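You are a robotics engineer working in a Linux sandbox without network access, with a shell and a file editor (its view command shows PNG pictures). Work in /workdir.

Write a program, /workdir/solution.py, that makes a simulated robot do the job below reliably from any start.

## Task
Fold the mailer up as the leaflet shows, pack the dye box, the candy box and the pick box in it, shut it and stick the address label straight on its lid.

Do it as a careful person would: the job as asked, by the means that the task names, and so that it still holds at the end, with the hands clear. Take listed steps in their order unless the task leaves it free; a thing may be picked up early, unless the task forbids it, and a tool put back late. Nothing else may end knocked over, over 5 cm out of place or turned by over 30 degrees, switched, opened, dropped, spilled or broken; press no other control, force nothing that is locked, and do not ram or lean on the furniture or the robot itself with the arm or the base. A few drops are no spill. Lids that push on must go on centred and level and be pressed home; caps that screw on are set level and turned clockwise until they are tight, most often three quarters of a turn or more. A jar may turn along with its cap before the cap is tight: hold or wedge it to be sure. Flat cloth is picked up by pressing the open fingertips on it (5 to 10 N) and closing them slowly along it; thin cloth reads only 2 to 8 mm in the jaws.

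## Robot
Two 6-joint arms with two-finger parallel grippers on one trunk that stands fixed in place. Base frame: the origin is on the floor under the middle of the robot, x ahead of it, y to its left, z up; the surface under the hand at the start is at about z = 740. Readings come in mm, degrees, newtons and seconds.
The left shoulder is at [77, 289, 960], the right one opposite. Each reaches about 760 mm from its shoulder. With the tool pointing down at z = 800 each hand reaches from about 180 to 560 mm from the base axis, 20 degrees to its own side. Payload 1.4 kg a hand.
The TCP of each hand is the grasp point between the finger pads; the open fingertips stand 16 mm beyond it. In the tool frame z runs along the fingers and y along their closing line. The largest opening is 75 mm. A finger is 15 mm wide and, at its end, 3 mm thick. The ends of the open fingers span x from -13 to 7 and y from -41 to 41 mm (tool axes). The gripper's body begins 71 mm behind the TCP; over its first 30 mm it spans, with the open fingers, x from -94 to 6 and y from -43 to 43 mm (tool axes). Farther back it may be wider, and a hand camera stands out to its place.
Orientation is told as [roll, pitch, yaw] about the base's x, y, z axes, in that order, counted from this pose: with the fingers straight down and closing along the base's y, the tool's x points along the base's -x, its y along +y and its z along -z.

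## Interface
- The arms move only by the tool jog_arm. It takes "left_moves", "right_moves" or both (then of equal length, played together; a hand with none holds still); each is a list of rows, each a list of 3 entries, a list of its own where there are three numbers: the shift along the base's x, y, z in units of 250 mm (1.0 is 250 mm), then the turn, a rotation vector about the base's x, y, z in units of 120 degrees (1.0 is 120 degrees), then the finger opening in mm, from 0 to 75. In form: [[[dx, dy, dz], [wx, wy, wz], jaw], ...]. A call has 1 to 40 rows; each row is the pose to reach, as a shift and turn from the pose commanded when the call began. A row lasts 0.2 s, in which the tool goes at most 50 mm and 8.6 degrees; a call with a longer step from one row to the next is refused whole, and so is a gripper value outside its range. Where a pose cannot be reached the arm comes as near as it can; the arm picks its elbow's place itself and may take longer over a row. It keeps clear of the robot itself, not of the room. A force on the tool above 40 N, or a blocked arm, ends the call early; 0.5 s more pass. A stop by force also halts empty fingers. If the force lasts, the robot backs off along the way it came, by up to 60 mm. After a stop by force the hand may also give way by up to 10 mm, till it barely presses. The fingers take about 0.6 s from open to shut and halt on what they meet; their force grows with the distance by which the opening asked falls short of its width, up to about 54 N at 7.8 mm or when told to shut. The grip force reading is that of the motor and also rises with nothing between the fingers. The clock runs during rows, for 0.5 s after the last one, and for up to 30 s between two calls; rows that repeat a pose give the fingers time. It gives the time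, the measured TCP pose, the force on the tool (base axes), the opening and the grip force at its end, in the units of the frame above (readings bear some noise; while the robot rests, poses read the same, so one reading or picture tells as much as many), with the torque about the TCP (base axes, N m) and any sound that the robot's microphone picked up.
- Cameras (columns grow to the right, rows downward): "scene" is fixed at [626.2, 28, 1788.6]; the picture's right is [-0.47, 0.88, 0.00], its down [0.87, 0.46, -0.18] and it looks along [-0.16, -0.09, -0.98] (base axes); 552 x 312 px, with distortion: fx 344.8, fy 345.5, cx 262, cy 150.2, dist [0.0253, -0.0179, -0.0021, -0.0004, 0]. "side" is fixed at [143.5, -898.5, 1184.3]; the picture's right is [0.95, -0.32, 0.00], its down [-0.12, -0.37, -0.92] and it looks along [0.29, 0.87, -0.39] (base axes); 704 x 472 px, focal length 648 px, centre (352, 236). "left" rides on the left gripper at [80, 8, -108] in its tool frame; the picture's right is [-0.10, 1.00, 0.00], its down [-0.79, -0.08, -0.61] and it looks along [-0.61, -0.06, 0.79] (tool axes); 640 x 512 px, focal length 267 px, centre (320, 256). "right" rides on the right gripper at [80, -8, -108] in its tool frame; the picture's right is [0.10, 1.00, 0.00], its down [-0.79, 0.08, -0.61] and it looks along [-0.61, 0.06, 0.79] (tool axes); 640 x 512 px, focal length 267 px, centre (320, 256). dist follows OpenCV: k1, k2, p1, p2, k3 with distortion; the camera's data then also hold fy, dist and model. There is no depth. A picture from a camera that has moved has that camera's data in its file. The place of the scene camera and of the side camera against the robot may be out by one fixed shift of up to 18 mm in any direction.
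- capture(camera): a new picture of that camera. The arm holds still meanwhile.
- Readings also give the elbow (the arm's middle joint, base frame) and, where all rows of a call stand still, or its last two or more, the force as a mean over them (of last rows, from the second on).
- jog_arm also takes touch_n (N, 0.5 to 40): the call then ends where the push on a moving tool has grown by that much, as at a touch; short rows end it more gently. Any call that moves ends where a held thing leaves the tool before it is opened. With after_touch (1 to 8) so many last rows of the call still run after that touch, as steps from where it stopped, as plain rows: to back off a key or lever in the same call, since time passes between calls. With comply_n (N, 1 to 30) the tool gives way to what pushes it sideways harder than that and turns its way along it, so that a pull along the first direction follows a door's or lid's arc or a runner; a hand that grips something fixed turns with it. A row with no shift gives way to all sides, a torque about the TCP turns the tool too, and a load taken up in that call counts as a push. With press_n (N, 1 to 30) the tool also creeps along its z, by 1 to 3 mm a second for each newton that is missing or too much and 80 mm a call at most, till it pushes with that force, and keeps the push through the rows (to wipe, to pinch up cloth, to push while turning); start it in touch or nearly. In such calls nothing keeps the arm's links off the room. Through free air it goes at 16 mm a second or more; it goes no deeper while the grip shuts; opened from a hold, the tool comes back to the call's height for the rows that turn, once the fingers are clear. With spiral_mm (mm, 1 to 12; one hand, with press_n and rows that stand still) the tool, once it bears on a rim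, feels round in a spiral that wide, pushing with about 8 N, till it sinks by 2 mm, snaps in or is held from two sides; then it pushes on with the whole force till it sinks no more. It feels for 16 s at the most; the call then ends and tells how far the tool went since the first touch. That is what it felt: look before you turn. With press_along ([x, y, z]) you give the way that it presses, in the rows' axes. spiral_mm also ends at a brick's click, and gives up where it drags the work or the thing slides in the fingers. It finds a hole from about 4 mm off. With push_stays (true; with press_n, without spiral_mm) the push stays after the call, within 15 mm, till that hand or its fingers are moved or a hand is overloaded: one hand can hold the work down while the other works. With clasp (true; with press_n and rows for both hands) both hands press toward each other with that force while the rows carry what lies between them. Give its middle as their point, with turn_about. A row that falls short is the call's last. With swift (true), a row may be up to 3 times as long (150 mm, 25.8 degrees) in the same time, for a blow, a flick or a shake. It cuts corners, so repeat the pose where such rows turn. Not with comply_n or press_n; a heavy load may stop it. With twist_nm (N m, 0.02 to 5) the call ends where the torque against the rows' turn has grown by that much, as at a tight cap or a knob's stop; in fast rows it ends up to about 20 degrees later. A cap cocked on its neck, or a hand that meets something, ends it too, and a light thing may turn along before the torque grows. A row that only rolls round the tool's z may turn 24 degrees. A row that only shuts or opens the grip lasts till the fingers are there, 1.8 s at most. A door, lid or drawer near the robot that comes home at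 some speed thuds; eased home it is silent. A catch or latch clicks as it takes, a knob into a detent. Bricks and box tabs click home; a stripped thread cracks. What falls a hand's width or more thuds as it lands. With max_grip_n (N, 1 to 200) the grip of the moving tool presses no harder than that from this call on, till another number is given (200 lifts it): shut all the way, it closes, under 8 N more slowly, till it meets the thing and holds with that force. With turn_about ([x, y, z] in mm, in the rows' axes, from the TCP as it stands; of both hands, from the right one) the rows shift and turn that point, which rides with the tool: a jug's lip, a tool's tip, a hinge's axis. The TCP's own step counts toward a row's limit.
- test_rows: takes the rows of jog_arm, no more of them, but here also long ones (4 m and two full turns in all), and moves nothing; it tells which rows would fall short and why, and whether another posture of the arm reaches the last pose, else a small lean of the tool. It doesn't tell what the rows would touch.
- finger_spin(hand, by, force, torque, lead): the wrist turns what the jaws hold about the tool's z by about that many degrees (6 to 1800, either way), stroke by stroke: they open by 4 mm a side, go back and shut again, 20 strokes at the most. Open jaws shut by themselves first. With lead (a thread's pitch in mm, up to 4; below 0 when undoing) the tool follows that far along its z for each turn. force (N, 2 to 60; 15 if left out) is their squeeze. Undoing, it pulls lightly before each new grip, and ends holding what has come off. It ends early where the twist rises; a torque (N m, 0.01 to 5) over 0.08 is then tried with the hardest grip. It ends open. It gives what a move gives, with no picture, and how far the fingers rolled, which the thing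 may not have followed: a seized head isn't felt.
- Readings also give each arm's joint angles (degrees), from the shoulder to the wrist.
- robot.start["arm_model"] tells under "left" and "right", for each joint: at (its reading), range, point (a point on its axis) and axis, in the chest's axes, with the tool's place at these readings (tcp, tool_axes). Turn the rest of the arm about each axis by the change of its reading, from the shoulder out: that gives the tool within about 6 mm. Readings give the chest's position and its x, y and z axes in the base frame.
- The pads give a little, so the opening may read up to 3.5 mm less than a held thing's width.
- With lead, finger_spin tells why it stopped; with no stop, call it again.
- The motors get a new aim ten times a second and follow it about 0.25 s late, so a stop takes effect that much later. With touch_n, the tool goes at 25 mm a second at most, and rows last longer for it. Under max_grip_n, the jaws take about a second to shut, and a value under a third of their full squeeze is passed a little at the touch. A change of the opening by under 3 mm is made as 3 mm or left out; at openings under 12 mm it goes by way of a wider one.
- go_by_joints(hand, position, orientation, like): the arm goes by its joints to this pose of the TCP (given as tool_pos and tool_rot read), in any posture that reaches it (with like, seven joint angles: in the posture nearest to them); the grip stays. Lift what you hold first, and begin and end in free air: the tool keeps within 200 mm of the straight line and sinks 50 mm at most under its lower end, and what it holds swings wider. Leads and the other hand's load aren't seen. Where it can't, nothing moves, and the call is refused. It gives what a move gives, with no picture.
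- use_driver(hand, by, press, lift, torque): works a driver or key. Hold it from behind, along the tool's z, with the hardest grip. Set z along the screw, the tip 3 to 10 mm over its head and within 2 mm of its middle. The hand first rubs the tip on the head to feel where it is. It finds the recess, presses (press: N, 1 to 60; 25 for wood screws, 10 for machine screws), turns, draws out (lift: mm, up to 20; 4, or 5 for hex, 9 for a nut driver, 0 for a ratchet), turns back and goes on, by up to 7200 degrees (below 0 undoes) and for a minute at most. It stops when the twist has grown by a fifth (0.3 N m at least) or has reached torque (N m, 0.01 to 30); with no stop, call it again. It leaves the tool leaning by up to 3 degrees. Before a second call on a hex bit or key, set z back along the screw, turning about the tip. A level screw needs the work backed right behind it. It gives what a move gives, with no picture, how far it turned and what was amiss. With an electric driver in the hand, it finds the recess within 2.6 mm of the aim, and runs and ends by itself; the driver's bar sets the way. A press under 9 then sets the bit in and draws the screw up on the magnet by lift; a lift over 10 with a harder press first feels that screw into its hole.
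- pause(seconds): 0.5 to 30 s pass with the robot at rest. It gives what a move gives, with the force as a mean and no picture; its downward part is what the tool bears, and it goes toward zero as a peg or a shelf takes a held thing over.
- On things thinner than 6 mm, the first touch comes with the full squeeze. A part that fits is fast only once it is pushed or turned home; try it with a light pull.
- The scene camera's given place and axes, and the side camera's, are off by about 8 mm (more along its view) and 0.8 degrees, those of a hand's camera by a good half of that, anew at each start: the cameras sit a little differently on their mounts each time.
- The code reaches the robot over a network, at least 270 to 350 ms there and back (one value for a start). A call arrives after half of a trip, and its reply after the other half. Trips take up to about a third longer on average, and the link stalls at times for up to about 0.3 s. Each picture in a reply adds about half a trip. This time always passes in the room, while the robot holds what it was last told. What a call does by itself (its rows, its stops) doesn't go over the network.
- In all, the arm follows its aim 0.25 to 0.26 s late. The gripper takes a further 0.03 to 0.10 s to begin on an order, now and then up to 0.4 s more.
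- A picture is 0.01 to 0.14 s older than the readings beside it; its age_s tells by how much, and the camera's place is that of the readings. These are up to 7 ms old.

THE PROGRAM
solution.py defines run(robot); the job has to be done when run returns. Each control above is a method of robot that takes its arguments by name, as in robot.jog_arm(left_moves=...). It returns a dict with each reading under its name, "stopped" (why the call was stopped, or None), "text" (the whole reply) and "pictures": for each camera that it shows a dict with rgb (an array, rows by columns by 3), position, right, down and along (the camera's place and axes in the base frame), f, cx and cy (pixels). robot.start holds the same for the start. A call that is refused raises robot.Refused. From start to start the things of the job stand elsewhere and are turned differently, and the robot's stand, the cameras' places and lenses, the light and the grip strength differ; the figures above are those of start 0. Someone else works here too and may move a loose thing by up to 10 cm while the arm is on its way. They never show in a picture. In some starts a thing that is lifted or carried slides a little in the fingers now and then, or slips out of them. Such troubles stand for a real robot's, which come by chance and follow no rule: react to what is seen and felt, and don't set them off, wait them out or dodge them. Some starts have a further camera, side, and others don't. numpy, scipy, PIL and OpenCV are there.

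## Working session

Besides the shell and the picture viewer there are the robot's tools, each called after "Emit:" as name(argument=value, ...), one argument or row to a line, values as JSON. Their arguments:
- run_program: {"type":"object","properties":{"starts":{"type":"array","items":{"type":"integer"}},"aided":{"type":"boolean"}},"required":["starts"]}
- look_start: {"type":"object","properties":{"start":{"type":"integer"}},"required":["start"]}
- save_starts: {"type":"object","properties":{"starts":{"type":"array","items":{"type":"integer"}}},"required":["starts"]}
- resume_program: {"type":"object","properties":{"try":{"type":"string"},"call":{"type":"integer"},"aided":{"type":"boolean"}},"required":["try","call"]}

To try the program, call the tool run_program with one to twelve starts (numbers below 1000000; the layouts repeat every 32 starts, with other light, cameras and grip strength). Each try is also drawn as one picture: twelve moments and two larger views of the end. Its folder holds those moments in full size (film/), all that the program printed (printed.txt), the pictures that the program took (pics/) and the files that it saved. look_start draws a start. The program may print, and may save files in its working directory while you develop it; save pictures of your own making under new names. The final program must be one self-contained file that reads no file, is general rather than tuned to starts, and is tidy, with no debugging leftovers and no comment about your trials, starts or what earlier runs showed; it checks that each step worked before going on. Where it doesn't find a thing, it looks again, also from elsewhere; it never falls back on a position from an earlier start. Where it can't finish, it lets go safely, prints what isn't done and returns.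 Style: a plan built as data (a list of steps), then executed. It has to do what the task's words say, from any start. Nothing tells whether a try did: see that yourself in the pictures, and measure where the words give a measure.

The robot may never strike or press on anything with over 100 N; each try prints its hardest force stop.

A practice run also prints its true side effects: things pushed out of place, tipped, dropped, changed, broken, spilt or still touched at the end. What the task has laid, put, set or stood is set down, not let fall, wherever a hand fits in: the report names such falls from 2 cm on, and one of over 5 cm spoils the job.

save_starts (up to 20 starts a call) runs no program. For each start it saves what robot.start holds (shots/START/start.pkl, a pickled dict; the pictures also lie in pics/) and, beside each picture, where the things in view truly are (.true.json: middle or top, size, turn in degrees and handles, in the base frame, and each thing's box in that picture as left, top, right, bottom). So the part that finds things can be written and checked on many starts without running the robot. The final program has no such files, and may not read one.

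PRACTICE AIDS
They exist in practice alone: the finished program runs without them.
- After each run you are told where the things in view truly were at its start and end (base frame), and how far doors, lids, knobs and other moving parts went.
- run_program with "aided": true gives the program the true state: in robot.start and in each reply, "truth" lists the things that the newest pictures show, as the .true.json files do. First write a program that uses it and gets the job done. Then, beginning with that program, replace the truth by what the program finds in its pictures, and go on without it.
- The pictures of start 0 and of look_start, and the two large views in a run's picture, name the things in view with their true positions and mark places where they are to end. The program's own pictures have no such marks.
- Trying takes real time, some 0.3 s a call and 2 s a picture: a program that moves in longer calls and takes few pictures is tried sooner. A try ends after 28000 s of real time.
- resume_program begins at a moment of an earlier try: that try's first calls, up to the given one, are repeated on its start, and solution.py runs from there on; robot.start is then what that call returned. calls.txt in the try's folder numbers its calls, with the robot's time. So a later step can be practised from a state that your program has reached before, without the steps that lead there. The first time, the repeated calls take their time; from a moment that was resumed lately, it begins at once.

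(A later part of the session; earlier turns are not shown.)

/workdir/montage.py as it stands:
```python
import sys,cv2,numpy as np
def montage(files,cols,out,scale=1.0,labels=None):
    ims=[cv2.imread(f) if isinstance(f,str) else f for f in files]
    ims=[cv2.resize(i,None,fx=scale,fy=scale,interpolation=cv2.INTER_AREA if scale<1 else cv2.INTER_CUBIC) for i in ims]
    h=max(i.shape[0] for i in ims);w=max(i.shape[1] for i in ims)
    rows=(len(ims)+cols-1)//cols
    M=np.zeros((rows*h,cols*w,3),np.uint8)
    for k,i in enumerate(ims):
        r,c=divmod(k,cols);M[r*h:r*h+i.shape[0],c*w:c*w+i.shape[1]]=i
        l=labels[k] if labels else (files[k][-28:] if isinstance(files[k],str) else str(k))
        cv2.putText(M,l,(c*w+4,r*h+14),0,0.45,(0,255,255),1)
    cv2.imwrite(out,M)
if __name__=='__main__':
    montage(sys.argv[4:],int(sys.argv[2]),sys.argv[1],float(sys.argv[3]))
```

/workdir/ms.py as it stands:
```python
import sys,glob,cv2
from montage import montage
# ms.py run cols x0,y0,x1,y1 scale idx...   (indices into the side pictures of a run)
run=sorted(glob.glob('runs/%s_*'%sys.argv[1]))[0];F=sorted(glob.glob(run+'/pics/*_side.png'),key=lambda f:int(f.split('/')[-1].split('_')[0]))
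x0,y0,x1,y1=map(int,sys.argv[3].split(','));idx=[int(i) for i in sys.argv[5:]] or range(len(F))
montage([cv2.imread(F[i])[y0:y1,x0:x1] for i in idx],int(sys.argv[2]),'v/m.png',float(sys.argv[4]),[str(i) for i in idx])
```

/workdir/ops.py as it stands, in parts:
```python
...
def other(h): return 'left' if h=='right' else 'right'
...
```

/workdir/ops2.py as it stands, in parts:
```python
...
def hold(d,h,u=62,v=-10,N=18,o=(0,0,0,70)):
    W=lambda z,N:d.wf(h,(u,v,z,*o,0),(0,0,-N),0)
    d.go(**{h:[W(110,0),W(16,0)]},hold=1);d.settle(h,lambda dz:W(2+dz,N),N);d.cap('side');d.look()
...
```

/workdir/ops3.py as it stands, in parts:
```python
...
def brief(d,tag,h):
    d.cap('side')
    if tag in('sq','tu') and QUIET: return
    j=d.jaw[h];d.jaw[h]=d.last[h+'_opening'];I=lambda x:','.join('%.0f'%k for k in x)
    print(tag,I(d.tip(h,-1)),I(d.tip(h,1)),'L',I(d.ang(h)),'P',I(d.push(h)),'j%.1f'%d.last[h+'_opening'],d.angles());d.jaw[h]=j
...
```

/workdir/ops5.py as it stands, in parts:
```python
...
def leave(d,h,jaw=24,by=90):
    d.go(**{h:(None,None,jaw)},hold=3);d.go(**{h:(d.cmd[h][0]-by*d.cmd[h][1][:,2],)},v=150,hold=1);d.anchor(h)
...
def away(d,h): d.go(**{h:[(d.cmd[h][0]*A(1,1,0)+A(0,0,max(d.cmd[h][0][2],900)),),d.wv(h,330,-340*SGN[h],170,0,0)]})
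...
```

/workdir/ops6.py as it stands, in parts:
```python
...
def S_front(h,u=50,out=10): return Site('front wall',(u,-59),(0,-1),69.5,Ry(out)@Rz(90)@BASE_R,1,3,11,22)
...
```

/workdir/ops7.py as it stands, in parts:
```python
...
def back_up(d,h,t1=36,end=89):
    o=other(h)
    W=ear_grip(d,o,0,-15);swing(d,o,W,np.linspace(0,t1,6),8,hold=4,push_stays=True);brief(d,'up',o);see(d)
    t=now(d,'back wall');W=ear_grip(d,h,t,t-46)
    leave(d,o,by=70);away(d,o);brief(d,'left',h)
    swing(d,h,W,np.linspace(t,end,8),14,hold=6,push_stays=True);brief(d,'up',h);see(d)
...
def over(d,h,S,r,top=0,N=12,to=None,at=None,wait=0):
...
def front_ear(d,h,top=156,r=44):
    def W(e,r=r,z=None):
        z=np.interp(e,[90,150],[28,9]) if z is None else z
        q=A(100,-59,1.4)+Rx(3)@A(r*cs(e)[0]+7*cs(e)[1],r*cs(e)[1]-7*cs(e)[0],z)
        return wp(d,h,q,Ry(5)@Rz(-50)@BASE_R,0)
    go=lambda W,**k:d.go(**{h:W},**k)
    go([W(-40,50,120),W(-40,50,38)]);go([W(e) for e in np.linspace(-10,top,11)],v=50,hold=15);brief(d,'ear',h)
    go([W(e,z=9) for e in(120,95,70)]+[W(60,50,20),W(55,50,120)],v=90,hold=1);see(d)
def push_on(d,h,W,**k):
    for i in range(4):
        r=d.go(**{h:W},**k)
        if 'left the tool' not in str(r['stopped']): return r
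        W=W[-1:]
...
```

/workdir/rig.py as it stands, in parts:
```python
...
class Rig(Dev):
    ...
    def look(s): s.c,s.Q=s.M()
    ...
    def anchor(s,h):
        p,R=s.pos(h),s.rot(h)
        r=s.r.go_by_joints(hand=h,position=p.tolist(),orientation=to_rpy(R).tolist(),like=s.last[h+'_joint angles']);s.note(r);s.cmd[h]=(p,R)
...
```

```bash
cd /workdir; cat >> ops7.py <<'E'
def side_roll(d,h,v=-20,bk=27):
    def W(ph,de,r,L,j,F=0,bk=bk):
        H=A(103.3,1.4)+70*cs(ph);n=cs(ph+de-90);t=H+6.8*cs(ph+max(de/4,min(90,de-42)))+r*cs(ph+de)+1.4*n
        return wp(d,h,(t[0],v,t[1]),Rx(bk)@Ry(L)@BASE_R,j,(-F*n[0],0,-F*n[1]),-1)
    T=lambda u,z,L,j,f=-1,F=(0,0,0),bk=bk:wp(d,h,(u,v,z),Rx(bk)@Ry(L)@BASE_R,j,F,f)
    def go(W,tag=None,**k):
        r=push_on(d,h,W if isinstance(W,list) else [W],**k)
        if tag: brief(d,tag,h)
        return r
    go([T(265,80,30,0,bk=10),T(268,25,42,0,bk=10)]);go(T(265,5,42,0,bk=10),v=60,hold=2)
    go([T(232,5,42,0,bk=10),W(12,20,45,42,0,bk=10),W(30,30,40,42,0,3,bk=14)],v=50,hold=1)
    go([W(60,36,30,42,30,5,bk=22),W(86,42,24,42,60,6)],'b',v=50,hold=1);d.look()
    go([W(90,65,27,38,56,8),W(90,95,32,30,48,8),W(90,120,38,16,45,7),W(90,145,46,4,37,6)],'f',v=30,hold=1)
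    go([T(82,24,-3,25,F=(3,0,0)),T(95,28,-3,10),T(96,30,0,3)],'i',v=20,hold=2)
    go(T(100,30,0,14,0),hold=3);d.look()
    go(T(100,31,0,0,0),'sq',hold=6,max_grip_n=7)
    r=go(T(100,29,0,0,0,(0,0,-22)),'down',v=10,hold=3)
    go(T(100,30,0,0,0,(0,0,-8)),hold=3,max_grip_n=200);see(d)
def ear_grip(d,h,t0,l0,a=26,b=37):
    e0=now(d,h+' back ear')
    def W(t,j=0,out=0):
        e=e0+(90-e0)*min(1,(t-t0)/30)
        R=Rx(t)@Ry(90-e)@Rx(l0-t0)@BASE_R;c=A(0,59,1.4)+Rx(t)@A(100+b*cs(e)[0],a,b*cs(e)[1])
        return wp(d,h,c+(8-out)*R[:,2],R,j)
    go=lambda W,**k:d.go(**{h:W},**k)
    go([W(t0,30,90),W(t0,30,40)]);go(W(t0,30),v=80,hold=1);go(W(t0),hold=4,max_grip_n=200);brief(d,'pinch',h)
    return W
E
cat > solution.py <<'E'
import sys; sys.path.insert(0,'/workdir')
from ops7 import *
def run(robot):
    d=Rig(robot);see(d);d.anchor('right');d.anchor('left');h='right'
    over(d,h,S_front(h,20,35),34,147,14,at=(355,-20,-100),to=(350,-10,-90),wait=1);away(d,h)
    for h in('right','left'):
        o=other(h);hold(d,o,25,10,o=(0,15,0,70));front_ear(d,h);away(d,h);d.up(o,110);away(d,o);see(d)
    back_up(d,'left',end=83)
    side_roll(d,'right')
    leave(d,'left',by=100);see(d)
    side_roll(d,'left')
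    for h in HANDS: leave(d,h,by=100);away(d,h)
    see(d)
E
```

```text
(no output)
```

Emit:
resume_program(
  try="068_start28",
  call=239,
  aided=true,
)

```text
start 28: the program ran to its end; ended at 670 s after 122 calls; force stops 2, the hardest at 45 N; side effects: none; picture: runs/084_start28/film.png
truly, at the start (base frame, mm): mailer middle [398.0, -48.0, 741.0], turned -91.0 degrees; dye box middle [297.0, 176.0, 748.0], turned -103.0 degrees; mailer inside top [402.0, -48.0, 743.0], turned -91.0 degrees; candy box middle [419.0, 259.0, 748.0], turned -114.0 degrees; pick box middle [312.0, -389.0, 748.0], turned 175.0 degrees; address label middle [557.0, -285.0, 815.0], turned -121.0 degrees; mailer left front ear middle [308.0, 79.0, 741.0], turned to -0.0 degrees (shut 90.0, open 0.0); mailer right front ear middle [303.0, -173.0, 741.0], turned to -0.0 degrees (shut 90.0, open 0.0); mailer right outer wall middle [396.0, -187.0, 741.0], turned to -0.0 degrees (shut 90.0, open 0.0); mailer right wall top middle [395.0, -225.0, 741.0], turned to 0.0 degrees (shut 90.0, open 0.0); mailer left wall top middle [401.0, 128.0, 741.0], turned to 0.0 degrees (shut 90.0, open 0.0); mailer left outer wall middle [400.0, 90.0, 741.0], turned to -0.0 degrees (shut 90.0, open 0.0); mailer right inner wall middle [395.0, -263.0, 741.0], turned to 0.0 degrees (shut 90.0, open 0.0); mailer left inner wall middle [402.0, 166.0, 741.0], turned to 0.0 degrees (shut 90.0, open 0.0); mailer right back ear middle [489.0, -176.0, 741.0], turned to 0.0 degrees (shut 90.0, open 0.0); mailer front wall middle [304.0, -47.0, 741.0], turned to 0.0 degrees (shut 90.0, open 0.0)
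truly, at the end (base frame, mm): mailer middle [406.0, -157.0, 742.0], turned -68.0 degrees; dye box middle [272.0, 265.0, 748.0], turned -103.0 degrees; mailer inside top [410.0, -155.0, 743.0], turned -68.0 degrees; candy box middle [512.0, 267.0, 748.0], turned -1.0 degrees; pick box middle [312.0, -389.0, 748.0], turned 175.0 degrees; address label middle [557.0, -284.0, 815.0], turned -121.0 degrees; fresh egg middle [318.0, 357.0, 772.0], turned -90.0 degrees; fresh egg middle [390.0, 357.0, 772.0], turned -90.0 degrees; mailer right front ear middle [394.0, -298.0, 775.0], turned to 10.8 degrees (shut 90.0, open 0.0); fresh egg middle [318.0, 419.0, 772.0], turned -90.0 degrees; fresh egg middle [390.0, 419.0, 772.0], turned -90.0 degrees; pulp tray middle [354.0, 419.0, 749.0], turned -90.0 degrees; mailer right inner wall middle [474.0, -325.0, 776.0], turned to 87.6 degrees (shut 90.0, open 0.0); fresh egg middle [318.0, 481.0, 772.0], turned -90.0 degrees; mailer front wall middle [342.0, -183.0, 775.0], turned to 73.2 degrees (shut 90.0, open 0.0); fresh egg middle [390.0, 481.0, 772.0], turned -90.0 degrees
truly, parts that move: mailer left front ear turns from 90 (shut) to 0 (open) degrees: -0 at the start, -42.3 to 38.5 on the way, 14.9 at the end; mailer right front ear turns from 90 (shut) to 0 (open) degrees: -0 at the start, -42.3 to 32.4 on the way, 10.8 at the end; mailer right outer wall turns from 90 (shut) to 0 (open) degrees: -0 at the start, -0.2 to 6.8 on the way, 5.4 at the end; mailer right wall top turns from 90 (shut) to 0 (open) degrees: 0 at the start, 0 to 12.3 on the way, 0.5 at the end; mailer left wall top turns from 90 (shut) to 0 (open) degrees: 0 at the start, -0.9 to 11.1 on the way, 0.9 at the end; mailer left outer wall turns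 from 90 (shut) to 0 (open) degrees: -0 at the start, -0.1 to 7.7 on the way, 0 at the end; mailer right inner wall turns from 90 (shut) to 0 (open) degrees: 0 at the start, 0 to 151.5 on the way, 87.6 at the end; mailer left inner wall turns from 90 (shut) to 0 (open) degrees: 0 at the start, 0 to 117.2 on the way, 66.7 at the end
LOW=1 LWT=1 RBE=80 RFE=16 RIW=109 ROW=7 RWT=12
f 81,-21,28 118,-20,28 L 1,27 P 2,-4,7 j37.4 M[393  -4 741] y-83.0 t0 LBE=86 LFE=17 LLWw=1 LWT=1 RBE=80 RFE=6 RIW=151 RWT=7
i 99,-23,25 102,-23,25 L -1,26 P -1,-3,11 j2.9 M[393  -4 742] y-84.0 t0 LBE=87 LFE=17 LLWw=1 LWT=1 RBE=80 RFE=11 RIW=84
sq 101,-22,26 101,-22,26 L -0,26 P 1,-5,13 j0.0 M[392  -4 742] y-84.0 t0 LBE=87 LFE=17 LLWw=1 LWT=1 RBE=80 RFE=11 RIW=84
down 108,-40,13 108,-40,13 L -1,22 P -1,-2,5 j0.0 M[392  -4 742] y-84.0 t0 LBE=87 LFE=17 LLWw=1 LWT=1 RBE=80 RFE=11 RIW=84
  >  t=621 M[392.0, -4.0] -84.0 t0 BW=85 FW=90 LBE=87 LFE=17 LIW=17 RBE=80 RFE=11 RIW=84
  >  t=627 M[389.0, -5.0] -84.0 t0 BW=85 FW=73 LBE=80 LFE=17 LIW=17 RBE=80 RFE=10 RIW=84
b 95,-28,94 140,-10,58 L 45,24 P -9,5,-5 j59.7 M[ 410 -115  753] y-78.0 t6 BW=36 FW=71 LBE=80 LFE=17 LIW=38 LOW=8 LWT=11 RBE=80 RFE=11 ROW=5
   ! None ['left hand out of reach, approached as far as the arm can: row 26 (row 26: the arm would meet the other arm; short by 5.0 mm and 7.0 degrees)']
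f 79,-22,53 121,-13,40 L 22,26 P 2,-1,1 j44.9 M[ 413 -152  741] y-70.0 t0 BW=36 FW=73 LBE=80 LFE=15 LIW=110 LLWw=1 LWT=7 RBE=80 RFE=11
   ! None ['left hand out of reach, approached as far as the arm can: row 1 (row 1: the arm would meet the other arm; short by 4.0 mm and 4.0 degrees)']
i 94,-21,47 118,-16,40 L 20,26 P 1,-0,1 j25.8 M[ 411 -153  741] y-70.0 t0 BW=35 FW=73 LBE=80 LFE=15 LIW=114 LLWw=1 LWT=7 RBE=80 RFE=11
   ! None ['left hand out of reach, approached as far as the arm can: row 1 (row 1: the arm would meet the other arm; short by 6.0 mm and 6.0 degrees)']
   ! None ['left hand out of reach, approached as far as the arm can: row 1 (row 1: the arm would meet the other arm; short by 20.0 mm and 8.0 degrees)']
sq 136,4,48 156,11,42 L 22,23 P -2,1,-1 j21.2 M[ 411 -153  742] y-70.0 t0 BW=35 FW=73 LBE=80 LFE=15 LIW=117 LLWw=1 RBE=80 RFE=11
   ! None ['left hand out of reach, approached as far as the arm can: row 2 (row 2: the arm would meet the other arm; short by 5.0 mm and 1.0 degrees)']
down 136,4,48 156,11,42 L 22,23 P 0,1,-0 j21.2 M[ 411 -153  742] y-70.0 t0 BW=35 FW=73 LBE=80 LFE=15 LIW=117 LLWw=1 RBE=80 RFE=11
   ! None ['left hand out of reach, approached as far as the arm can: row 1 (row 1: the arm would meet the other arm; short by 22.0 mm and 8.0 degrees)']
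  >  t=653 M[411.0, -153.0] -70.0 t0 BW=35 FW=73 LBE=80 LFE=15 LIW=115 RBE=80 RFE=11 RIW=83 ROW=5
  >  t=669 M[406.0, -157.0] -68.0 t0 BW=35 FW=73 LBE=80 LFE=15 LIW=67 RBE=80 RFE=11 RIW=88 ROW=5
```

```bash
cd /workdir; head -22 runs/084_start28/printed.txt | cut -c1-220; python ms.py 084 4 220,120,560,400 0.9 3 4 5 6 8 9 10 11
```

```text
  >  t=433 M[399.0, -23.0] -96.0 t0 FW=57 RIW=17
top 9,-28,16 9,-26,14 L 56,-59 P 4,-1,-3 j2.3 M[370  -5 742] y-99.0 t0 FW=146 LFE=-20 RBE=80 RFE=-20
wait 9,-28,16 9,-26,14 L 56,-59 P 4,-1,-3 j2.3 M[363  -4 741] y-100.0 t0 FW=152 LFE=-42 RBE=80 RFE=-42
  >  t=497 M[358.0, -7.0] -92.0 t0 FW=83 LFE=-19 RBE=80 RFE=-22 RIW=16
   ! stopped in row 23 (right hand): the force on the tool passed its limit at 45 N (the readin []
ear 129,-60,23 129,-60,23 L -8,-7 P 0,0,0 j0.0 M[358  -2 741] y-92.0 t0 FW=94 LBE=79 LFE=-19 RFE=32 RIW=16
  >  t=521 M[371.0, -3.0] -85.0 t0 FW=91 LBE=78 LFE=-19 LIW=17 RBE=80 RFE=15 RIW=16
  >  t=530 M[371.0, -3.0] -85.0 t0 FW=91 LBE=78 LFE=-19 LIW=17 RBE=80 RFE=15 RIW=16
ear 110,-69,26 110,-69,26 L -5,-5 P -31,5,-64 j0.0 M[371  -4 741] y-85.0 t0 FW=93 LFE=38 LIW=17 RBE=80 RFE=15 RWT=1
  >  t=552 M[377.0, -2.0] -88.0 t0 FW=91 LBE=78 LFE=17 LIW=17 RBE=79 RFE=15 RIW=16
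  >  t=560 M[376.0, -3.0] -87.0 t0 FW=91 LBE=78 LFE=17 LIW=17 RBE=79 RFE=15 RIW=16
pinch 101,88,24 103,88,23 L 13,-13 P 2,3,4 j2.0 M[375  -2 742] y-87.0 t0 RBE=77 RFE=15 RIW=16 RLWw=1 RWT=1
up 93,66,34 95,66,34 L 2,21 P 2,3,-6 j2.0 M[361   0 741] y-87.0 t0 BW=25 FW=91 RBE=88 RFE=15 RIW=16 RLWw=1 RWT=1
  >  t=571 M[361.0, 0.0] -87.0 t0 BW=25 FW=91 LBE=78 LFE=17 LIW=17 RBE=88 RFE=15 RIW=16
pinch 106,62,54 108,62,53 L 9,-23 P -5,-3,-18 j2.3 M[361  -1 741] y-87.0 t0 BW=25 LBE=80 LLWw=1 LWT=1 RBE=88 RFE=15 RLWw=1 RWT=1
left 102,59,56 104,59,55 L 10,-24 P -4,-1,-19 j2.0 M[358  -9 743] y-86.0 t1 BW=22 FW=91 LBE=78 LFE=17 LIW=17 LLWw=1 LWT=1 RIW=16
up 90,33,34 92,33,34 L 2,38 P -0,9,-18 j2.0 M[391 -14 743] y-81.0 t1 BW=84 FW=91 LBE=82 LFE=17 LIW=17 LLWw=1 LOW=1 LWT=1
  >  t=592 M[395.0, -15.0] -80.0 t1 BW=85 FW=90 LBE=82 LFE=17 LIW=17 RBE=80 RFE=15 RIW=16
   ! stopped in row 3 (right hand): the force on the tool passed its limit at 40 N (the reading []
b 93,-29,90 138,-11,53 L 45,24 P 1,3,4 j60.3 M[397  -5 741] y-81.0 t0 LBE=84 LFE=17 LLWw=1 LOW=1 LWT=1 RBE=80 RFE=16 RIW=109 ROW=7 RWT=12
f 81,-21,28 118,-20,28 L 1,27 P 2,-4,7 j37.4 M[393  -4 741] y-83.0 t0 LBE=86 LFE=17 LLWw=1 LWT=1 RBE=80 RFE=6 RIW=151 RWT=7
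i 99,-23,25 102,-23,25 L -1,26 P -1,-3,11 j2.9 M[393  -4 742] y-84.0 t0 LBE=87 LFE=17 LLWw=1 LWT=1 RBE=80 RFE=11 RIW=84
```

View /workdir/v/m.png

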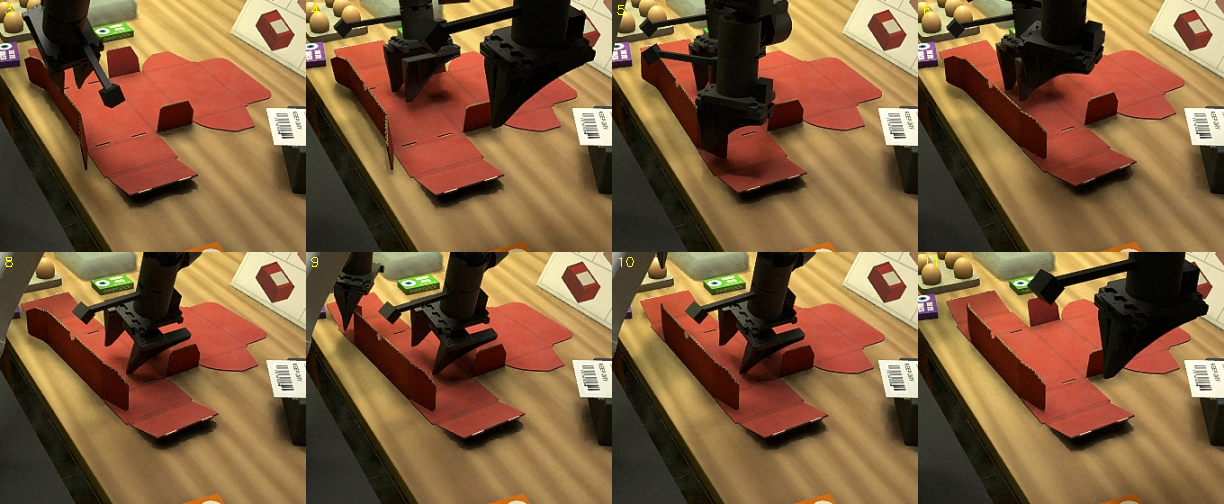

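```bash
cd /workdir; grep -n "pause" runs/084_start28/calls.txt; sed -n '255,266p' runs/084_start28/calls.txt | tr '\n' ';'; cat >> ops7.py <<'E'
def front_ear(d,h,top=150,r=32,z=30):
    e0=now(d,h+' front ear');y0=max(e0,14)
    def W(e,y=None,j=0,dz=0):
        q=A(100,-59,1.4)+Rx(4)@A(r*cs(e)[0],r*cs(e)[1],z+dz)
        return wp(d,h,q,Rx(4)@Rz((e if y is None else y)-90)@BASE_R,j)
    go=lambda W,**k:d.go(**{h:W},**k)
    go([W(e0,y0,56,80),W(e0,y0,56)],hold=1);go(W(y0,y0,10),v=20);go(W(y0),hold=4,max_grip_n=200);brief(d,'pinch',h)
    go([W(e) for e in np.linspace(y0,top,12)],hold=10);brief(d,'ear',h)
    go([W(e) for e in np.linspace(top,87,6)]);go(W(87,j=24),hold=3);go(W(87,j=24,dz=80));see(d)
E
cat > solution.py <<'E'
import sys; sys.path.insert(0,'/workdir')
from ops7 import *
def run(robot):
    d=Rig(robot);see(d);d.anchor('right');d.anchor('left');h='right'
    away(d,h)
    for h in('right','left'):
        o=other(h);hold(d,o,150,10,N=10,o=(0,10,0,20));front_ear(d,h);away(d,h);d.up(o,110);away(d,o);see(d)
    back_up(d,'left',end=83)
    side_roll(d,'right')
    leave(d,'left',by=100);see(d)
    side_roll(d,'left')
    for h in HANDS: leave(d,h,by=100);away(d,h)
    see(d)
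E
```

```text
251:251 482.9 s pause
255 489.7 s go_by_joints;256 491.5 s jog_arm;257 493.8 s jog_arm;258 495.6 s jog_arm;259 496.6 s go_by_joints;260 496.9 s capture;261 497.4 s capture;262 501.3 s jog_arm;263 504.7 s jog_arm;264 506.9 s jog_arm;265 508.1 s jog_arm;266 508.4 s capture;
```

```bash
cd /workdir; ls; cat solution.py; echo ------; cat ops7.py
```

```text
__pycache__
calfit.py
chk.py
cl.py
comp.py
geo.py
kin.py
lib.py
montage.py
ms.py
ops.py
ops2.py
ops3.py
ops4.py
ops5.py
ops6.py
ops7.py
pics
probe_an.py
rect.py
rig.py
runs
shots
solution.py
start0
survey.py
t.py
tops.py
v
vis.py
import sys; sys.path.insert(0,'/workdir')
from ops7 import *
def run(robot):
    d=Rig(robot);see(d);d.anchor('right');d.anchor('left');h='right'
    away(d,h)
    for h in('right','left'):
        o=other(h);hold(d,o,150,10,N=10,o=(0,10,0,20));front_ear(d,h);away(d,h);d.up(o,110);away(d,o);see(d)
    back_up(d,'left',end=83)
    side_roll(d,'right')
    leave(d,'left',by=100);see(d)
    side_roll(d,'left')
    for h in HANDS: leave(d,h,by=100);away(d,h)
    see(d)
------
from ops6 import *
def ear_grip(d,h,t0,l0,a=17,b=40):
    e0=now(d,h+' back ear')
    def W(t,j=0,out=0):
        e=e0+(90-e0)*min(1,(t-t0)/30)
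        R=Rx(t)@Ry(90-e)@Rx(l0-t0)@BASE_R;c=A(0,59,1.4)+Rx(t)@A(100+b*cs(e)[0],a,b*cs(e)[1])
        return wp(d,h,c+(8-out)*R[:,2],R,j)
    go=lambda W,**k:d.go(**{h:W},**k)
    go([W(t0,30,90),W(t0,30,40)]);go(W(t0,30),v=80,hold=1);go(W(t0),hold=4,max_grip_n=200);brief(d,'pinch',h)
    return W
def back_up(d,h,t1=36,end=89):
    o=other(h)
    W=ear_grip(d,o,0,-15);swing(d,o,W,np.linspace(0,t1,6),8,hold=4,push_stays=True);brief(d,'up',o);see(d)
    t=now(d,'back wall');W=ear_grip(d,h,t,t-46)
    leave(d,o,by=70);away(d,o);brief(d,'left',h)
    swing(d,h,W,np.linspace(t,end,8),14,hold=6,push_stays=True);brief(d,'up',h);see(d)
def dbg(d,h):
    qc=ik(h,*d.cmd[h]);q=joints(d.last,h)
    print('     e',(d.pos(h)-d.cmd[h][0]).round(),'q',q.round(),'dq',(q-qc),'F',d.force(h).round(),[(k,str(v)[:150]) for k,v in d.last.items() if not k.startswith(('left_','right_','chest','left joints','right joints','stops so')) and k not in('stopped','text','time','truth','pictures')])
def over(d,h,S,r,top=0,N=12,to=None,at=None,wait=0):
    t0=now(d,S.key);go=lambda W,**k:d.go(**{h:W},**k)
    def W(t,j=0,out=0,dz=0):
        R=S.turn(t-90)@S.R;return wp(d,h,S.at+A(0,0,1.4+dz)+S.turn(t)@S.n*r-out*R[:,2],R,j)
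    def carry(to,t):
        d.c,d.Q=A(*to[:2],741),Rz(to[2]);go([W(t,dz=4),W(t,dz=1)],v=80,w=20,hold=1)
    t1=min(t0+6,max(t0,80));z=A(0,0,50)
    p=W(t1,40,55);go([(p[0]+z,*p[1:]),p],hold=1);go(W(t1,40),v=80,hold=1);go(W(t0),hold=4,max_grip_n=200)
    if d.last[h+'_opening']<1: print('missed');return
    if at: go(W(t0,dz=4));carry(at,t0)
    if top:
        swing(d,h,W,np.linspace(t0,top,9),N,hold=6,push_stays=True);brief(d,'top',h);t0=.64*(top-15)
        for k in range(wait): d.r.pause(seconds=30);brief(d,'wait',h)
        swing(d,h,W,np.linspace(top,t0,6),N*.6)
    if to:
        d.go(**{h:(d.cmd[h][0]+A(0,0,12),)},v=50,hold=1);d.anchor(h);carry(to,t0)
    leave(d,h);see(d)
def front_ear(d,h,top=156,r=44):
    def W(e,r=r,z=None):
        z=np.interp(e,[90,150],[28,9]) if z is None else z
        q=A(100,-59,1.4)+Rx(3)@A(r*cs(e)[0]+7*cs(e)[1],r*cs(e)[1]-7*cs(e)[0],z)
        return wp(d,h,q,Ry(5)@Rz(-50)@BASE_R,0)
    go=lambda W,**k:d.go(**{h:W},**k)
    go([W(-40,50,120),W(-40,50,38)]);go([W(e) for e in np.linspace(-10,top,11)],v=50,hold=15);brief(d,'ear',h)
    go([W(e,z=9) for e in(120,95,70)]+[W(60,50,20),W(55,50,120)],v=90,hold=1);see(d)
def push_on(d,h,W,**k):
    for i in range(4):
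        r=d.go(**{h:W},**k)
        if 'left the tool' not in str(r['stopped']): return r
        W=W[-1:]
def sounds(r): return [l for l in r['text'].split('\n') if 'click' in l or 'sound' in l or 'hear' in l]
def side_roll(d,h,v=-22,bk=14):
    def W(ph,de,r,L,j,F=0):
        H=A(103.3,1.4)+70*cs(ph);n=cs(ph+de-90);t=H+3.4*cs(ph+de/2)*2+(r-4)*cs(ph+de)+1.4*n
        return wp(d,h,(t[0],v,t[1]),Rx(bk)@Ry(L)@BASE_R,j,(-F*n[0],0,-F*n[1]),-1)
    T=lambda u,z,L,j,f=-1,F=(0,0,0):wp(d,h,(u,v,z),Rx(bk)@Ry(L)@BASE_R,j,F,f)
    def go(W,tag=None,**k):
        r=push_on(d,h,W if isinstance(W,list) else [W],**k)
        if sounds(r): print(sounds(r))
        if tag: brief(d,tag,h)
    go([T(265,80,30,0),T(268,25,42,0)]);go(T(265,5,42,0),v=60,hold=2)
    go([T(232,5,42,0),W(12,20,50,42,0),W(30,30,52,42,0)],v=50,hold=1)
    go([W(60,40,55,42,30,2),W(80,50,55,42,70,3)],'b',v=50,hold=1)
    go([W(88,68,55,38,75,4)],'c',v=40,hold=1)
    go([W(90,95,55,26,70,4),W(90,115,56,14,64,4)],'d',v=40,hold=1)
    go([T(58,28,-3,52,F=(3,0,-3))],'e',v=40,hold=1)
    go([T(72,22,-12,42)],'f',v=20,hold=1)
    go([T(85,24,-14,31)],'g',v=20,hold=1)
    go([T(95,28,-12,18)],'h',v=20,hold=2)
    go([T(95,30,0,6)],'i',v=20,hold=3)
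    go([T(92,30,0,16)],'j',v=20,hold=3)
    go(T(88,30,0,26),hold=3);go(T(88,120,0,26));see(d)
def side_roll(d,h,v=-22,bk=26):
    def W(ph,de,r,L,j,F=0,bk=bk):
        H=A(103.3,1.4)+70*cs(ph);n=cs(ph+de-90);t=H+3.4*cs(ph+de/2)*2+(r-4)*cs(ph+de)+1.4*n
        return wp(d,h,(t[0],v,t[1]),Rx(bk)@Ry(L)@BASE_R,j,(-F*n[0],0,-F*n[1]),-1)
    T=lambda u,z,L,j,f=-1,F=(0,0,0),bk=bk:wp(d,h,(u,v,z),Rx(bk)@Ry(L)@BASE_R,j,F,f)
    def go(W,tag=None,**k):
        r=push_on(d,h,W if isinstance(W,list) else [W],**k)
        if sounds(r): print(sounds(r))
        if tag: brief(d,tag,h)
    go([T(265,80,30,0,bk=10),T(268,25,42,0,bk=10)]);go(T(265,5,42,0,bk=10),v=60,hold=2)
    go([T(232,5,42,0,bk=10),W(12,20,50,42,0,bk=10),W(30,30,52,42,0,bk=14)],v=50,hold=1)
    go([W(60,40,53,42,30,2,bk=22),W(80,50,53,42,70,3)],'b',v=50,hold=1)
    go([W(88,68,50,38,72,4)],'c',v=40,hold=1)
    go([W(90,95,50,26,66,4),W(90,115,52,14,58,4)],'d',v=40,hold=1)
    go([T(60,32,4,47,F=(3,0,-3))],'e',v=40,hold=1)
    go([T(72,26,0,34)],'f',v=20,hold=1)
    go([T(85,25,-3,22)],'g',v=20,hold=1)
    go([T(95,27,-3,10)],'h',v=20,hold=2)
    go([T(96,27,0,3)],'i',v=20,hold=3)
    go([T(92,27,0,16)],'j',v=20,hold=3)
    go(T(80,30,0,44),hold=3);go(T(80,120,0,44));see(d)
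def side_roll(d,h,v=-22,bk=26):
    def W(ph,de,r,L,j,F=0,bk=bk):
        H=A(103.3,1.4)+70*cs(ph);n=cs(ph+de-90);t=H+6.8*cs(ph+max(de/4,min(90,de-42)))+r*cs(ph+de)+1.4*n
        return wp(d,h,(t[0],v,t[1]),Rx(bk)@Ry(L)@BASE_R,j,(-F*n[0],0,-F*n[1]),-1)
    T=lambda u,z,L,j,f=-1,F=(0,0,0),bk=bk:wp(d,h,(u,v,z),Rx(bk)@Ry(L)@BASE_R,j,F,f)
    def go(W,tag=None,**k):
        r=push_on(d,h,W if isinstance(W,list) else [W],**k)
        if sounds(r): print(sounds(r))
        if tag: brief(d,tag,h)
    go([T(265,80,30,0,bk=10),T(268,25,42,0,bk=10)]);go(T(265,5,42,0,bk=10),v=60,hold=2)
    go([T(232,5,42,0,bk=10),W(12,20,45,42,0,bk=10),W(30,30,40,42,0,3,bk=14)],v=50,hold=1)
    go([W(60,36,30,42,30,5,bk=22),W(86,42,24,42,60,6)],'b',v=50,hold=1)
    go([W(90,65,27,38,56,8)],'c',v=30,hold=1)
    go([W(90,95,32,30,48,8)],'d',v=30,hold=1)
    go([W(90,120,38,16,45,7)],'e',v=30,hold=1)
    go([W(90,145,46,4,37,6)],'f',v=30,hold=1)
    go([T(82,22,-3,25,F=(3,0,0))],'g',v=20,hold=1)
    go([T(95,24,-3,10)],'h',v=20,hold=2)
    go([T(96,24,0,3)],'i',v=20,hold=3)
    go([T(92,24,0,16)],'j',v=20,hold=3)
    go(T(80,30,0,44),hold=3);go(T(80,120,0,44));see(d)
def side_roll(d,h,v=-20,bk=27):
    def W(ph,de,r,L,j,F=0,bk=bk):
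        H=A(103.3,1.4)+70*cs(ph);n=cs(ph+de-90);t=H+6.8*cs(ph+max(de/4,min(90,de-42)))+r*cs(ph+de)+1.4*n
        return wp(d,h,(t[0],v,t[1]),Rx(bk)@Ry(L)@BASE_R,j,(-F*n[0],0,-F*n[1]),-1)
    T=lambda u,z,L,j,f=-1,F=(0,0,0),bk=bk:wp(d,h,(u,v,z),Rx(bk)@Ry(L)@BASE_R,j,F,f)
    def go(W,tag=None,**k):
        r=push_on(d,h,W if isinstance(W,list) else [W],**k)
        if tag: brief(d,tag,h)
        return r
    go([T(265,80,30,0,bk=10),T(268,25,42,0,bk=10)]);go(T(265,5,42,0,bk=10),v=60,hold=2)
    go([T(232,5,42,0,bk=10),W(12,20,45,42,0,bk=10),W(30,30,40,42,0,3,bk=14)],v=50,hold=1)
    go([W(60,36,30,42,30,5,bk=22),W(86,42,24,42,60,6)],'b',v=50,hold=1);d.look()
    go([W(90,65,27,38,56,8),W(90,95,32,30,48,8),W(90,120,38,16,45,7),W(90,145,46,4,37,6)],'f',v=30,hold=1)
    go([T(82,24,-3,25,F=(3,0,0)),T(95,28,-3,10),T(96,30,0,3)],'i',v=20,hold=2)
    go(T(100,30,0,14,0),hold=3);d.look()
    go(T(100,31,0,0,0),'sq',hold=6,max_grip_n=7)
    r=go(T(100,29,0,0,0,(0,0,-22)),'down',v=10,hold=3)
    go(T(100,30,0,0,0,(0,0,-8)),hold=3,max_grip_n=200);see(d)
def ear_grip(d,h,t0,l0,a=26,b=37):
    e0=now(d,h+' back ear')
    def W(t,j=0,out=0):
        e=e0+(90-e0)*min(1,(t-t0)/30)
        R=Rx(t)@Ry(90-e)@Rx(l0-t0)@BASE_R;c=A(0,59,1.4)+Rx(t)@A(100+b*cs(e)[0],a,b*cs(e)[1])
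        return wp(d,h,c+(8-out)*R[:,2],R,j)
    go=lambda W,**k:d.go(**{h:W},**k)
    go([W(t0,30,90),W(t0,30,40)]);go(W(t0,30),v=80,hold=1);go(W(t0),hold=4,max_grip_n=200);brief(d,'pinch',h)
    return W
def front_ear(d,h,top=150,r=32,z=30):
    e0=now(d,h+' front ear');y0=max(e0,14)
    def W(e,y=None,j=0,dz=0):
        q=A(100,-59,1.4)+Rx(4)@A(r*cs(e)[0],r*cs(e)[1],z+dz)
        return wp(d,h,q,Rx(4)@Rz((e if y is None else y)-90)@BASE_R,j)
    go=lambda W,**k:d.go(**{h:W},**k)
    go([W(e0,y0,56,80),W(e0,y0,56)],hold=1);go(W(y0,y0,10),v=20);go(W(y0),hold=4,max_grip_n=200);brief(d,'pinch',h)
    go([W(e) for e in np.linspace(y0,top,12)],hold=10);brief(d,'ear',h)
    go([W(e) for e in np.linspace(top,87,6)]);go(W(87,j=24),hold=3);go(W(87,j=24,dz=80));see(d)
```

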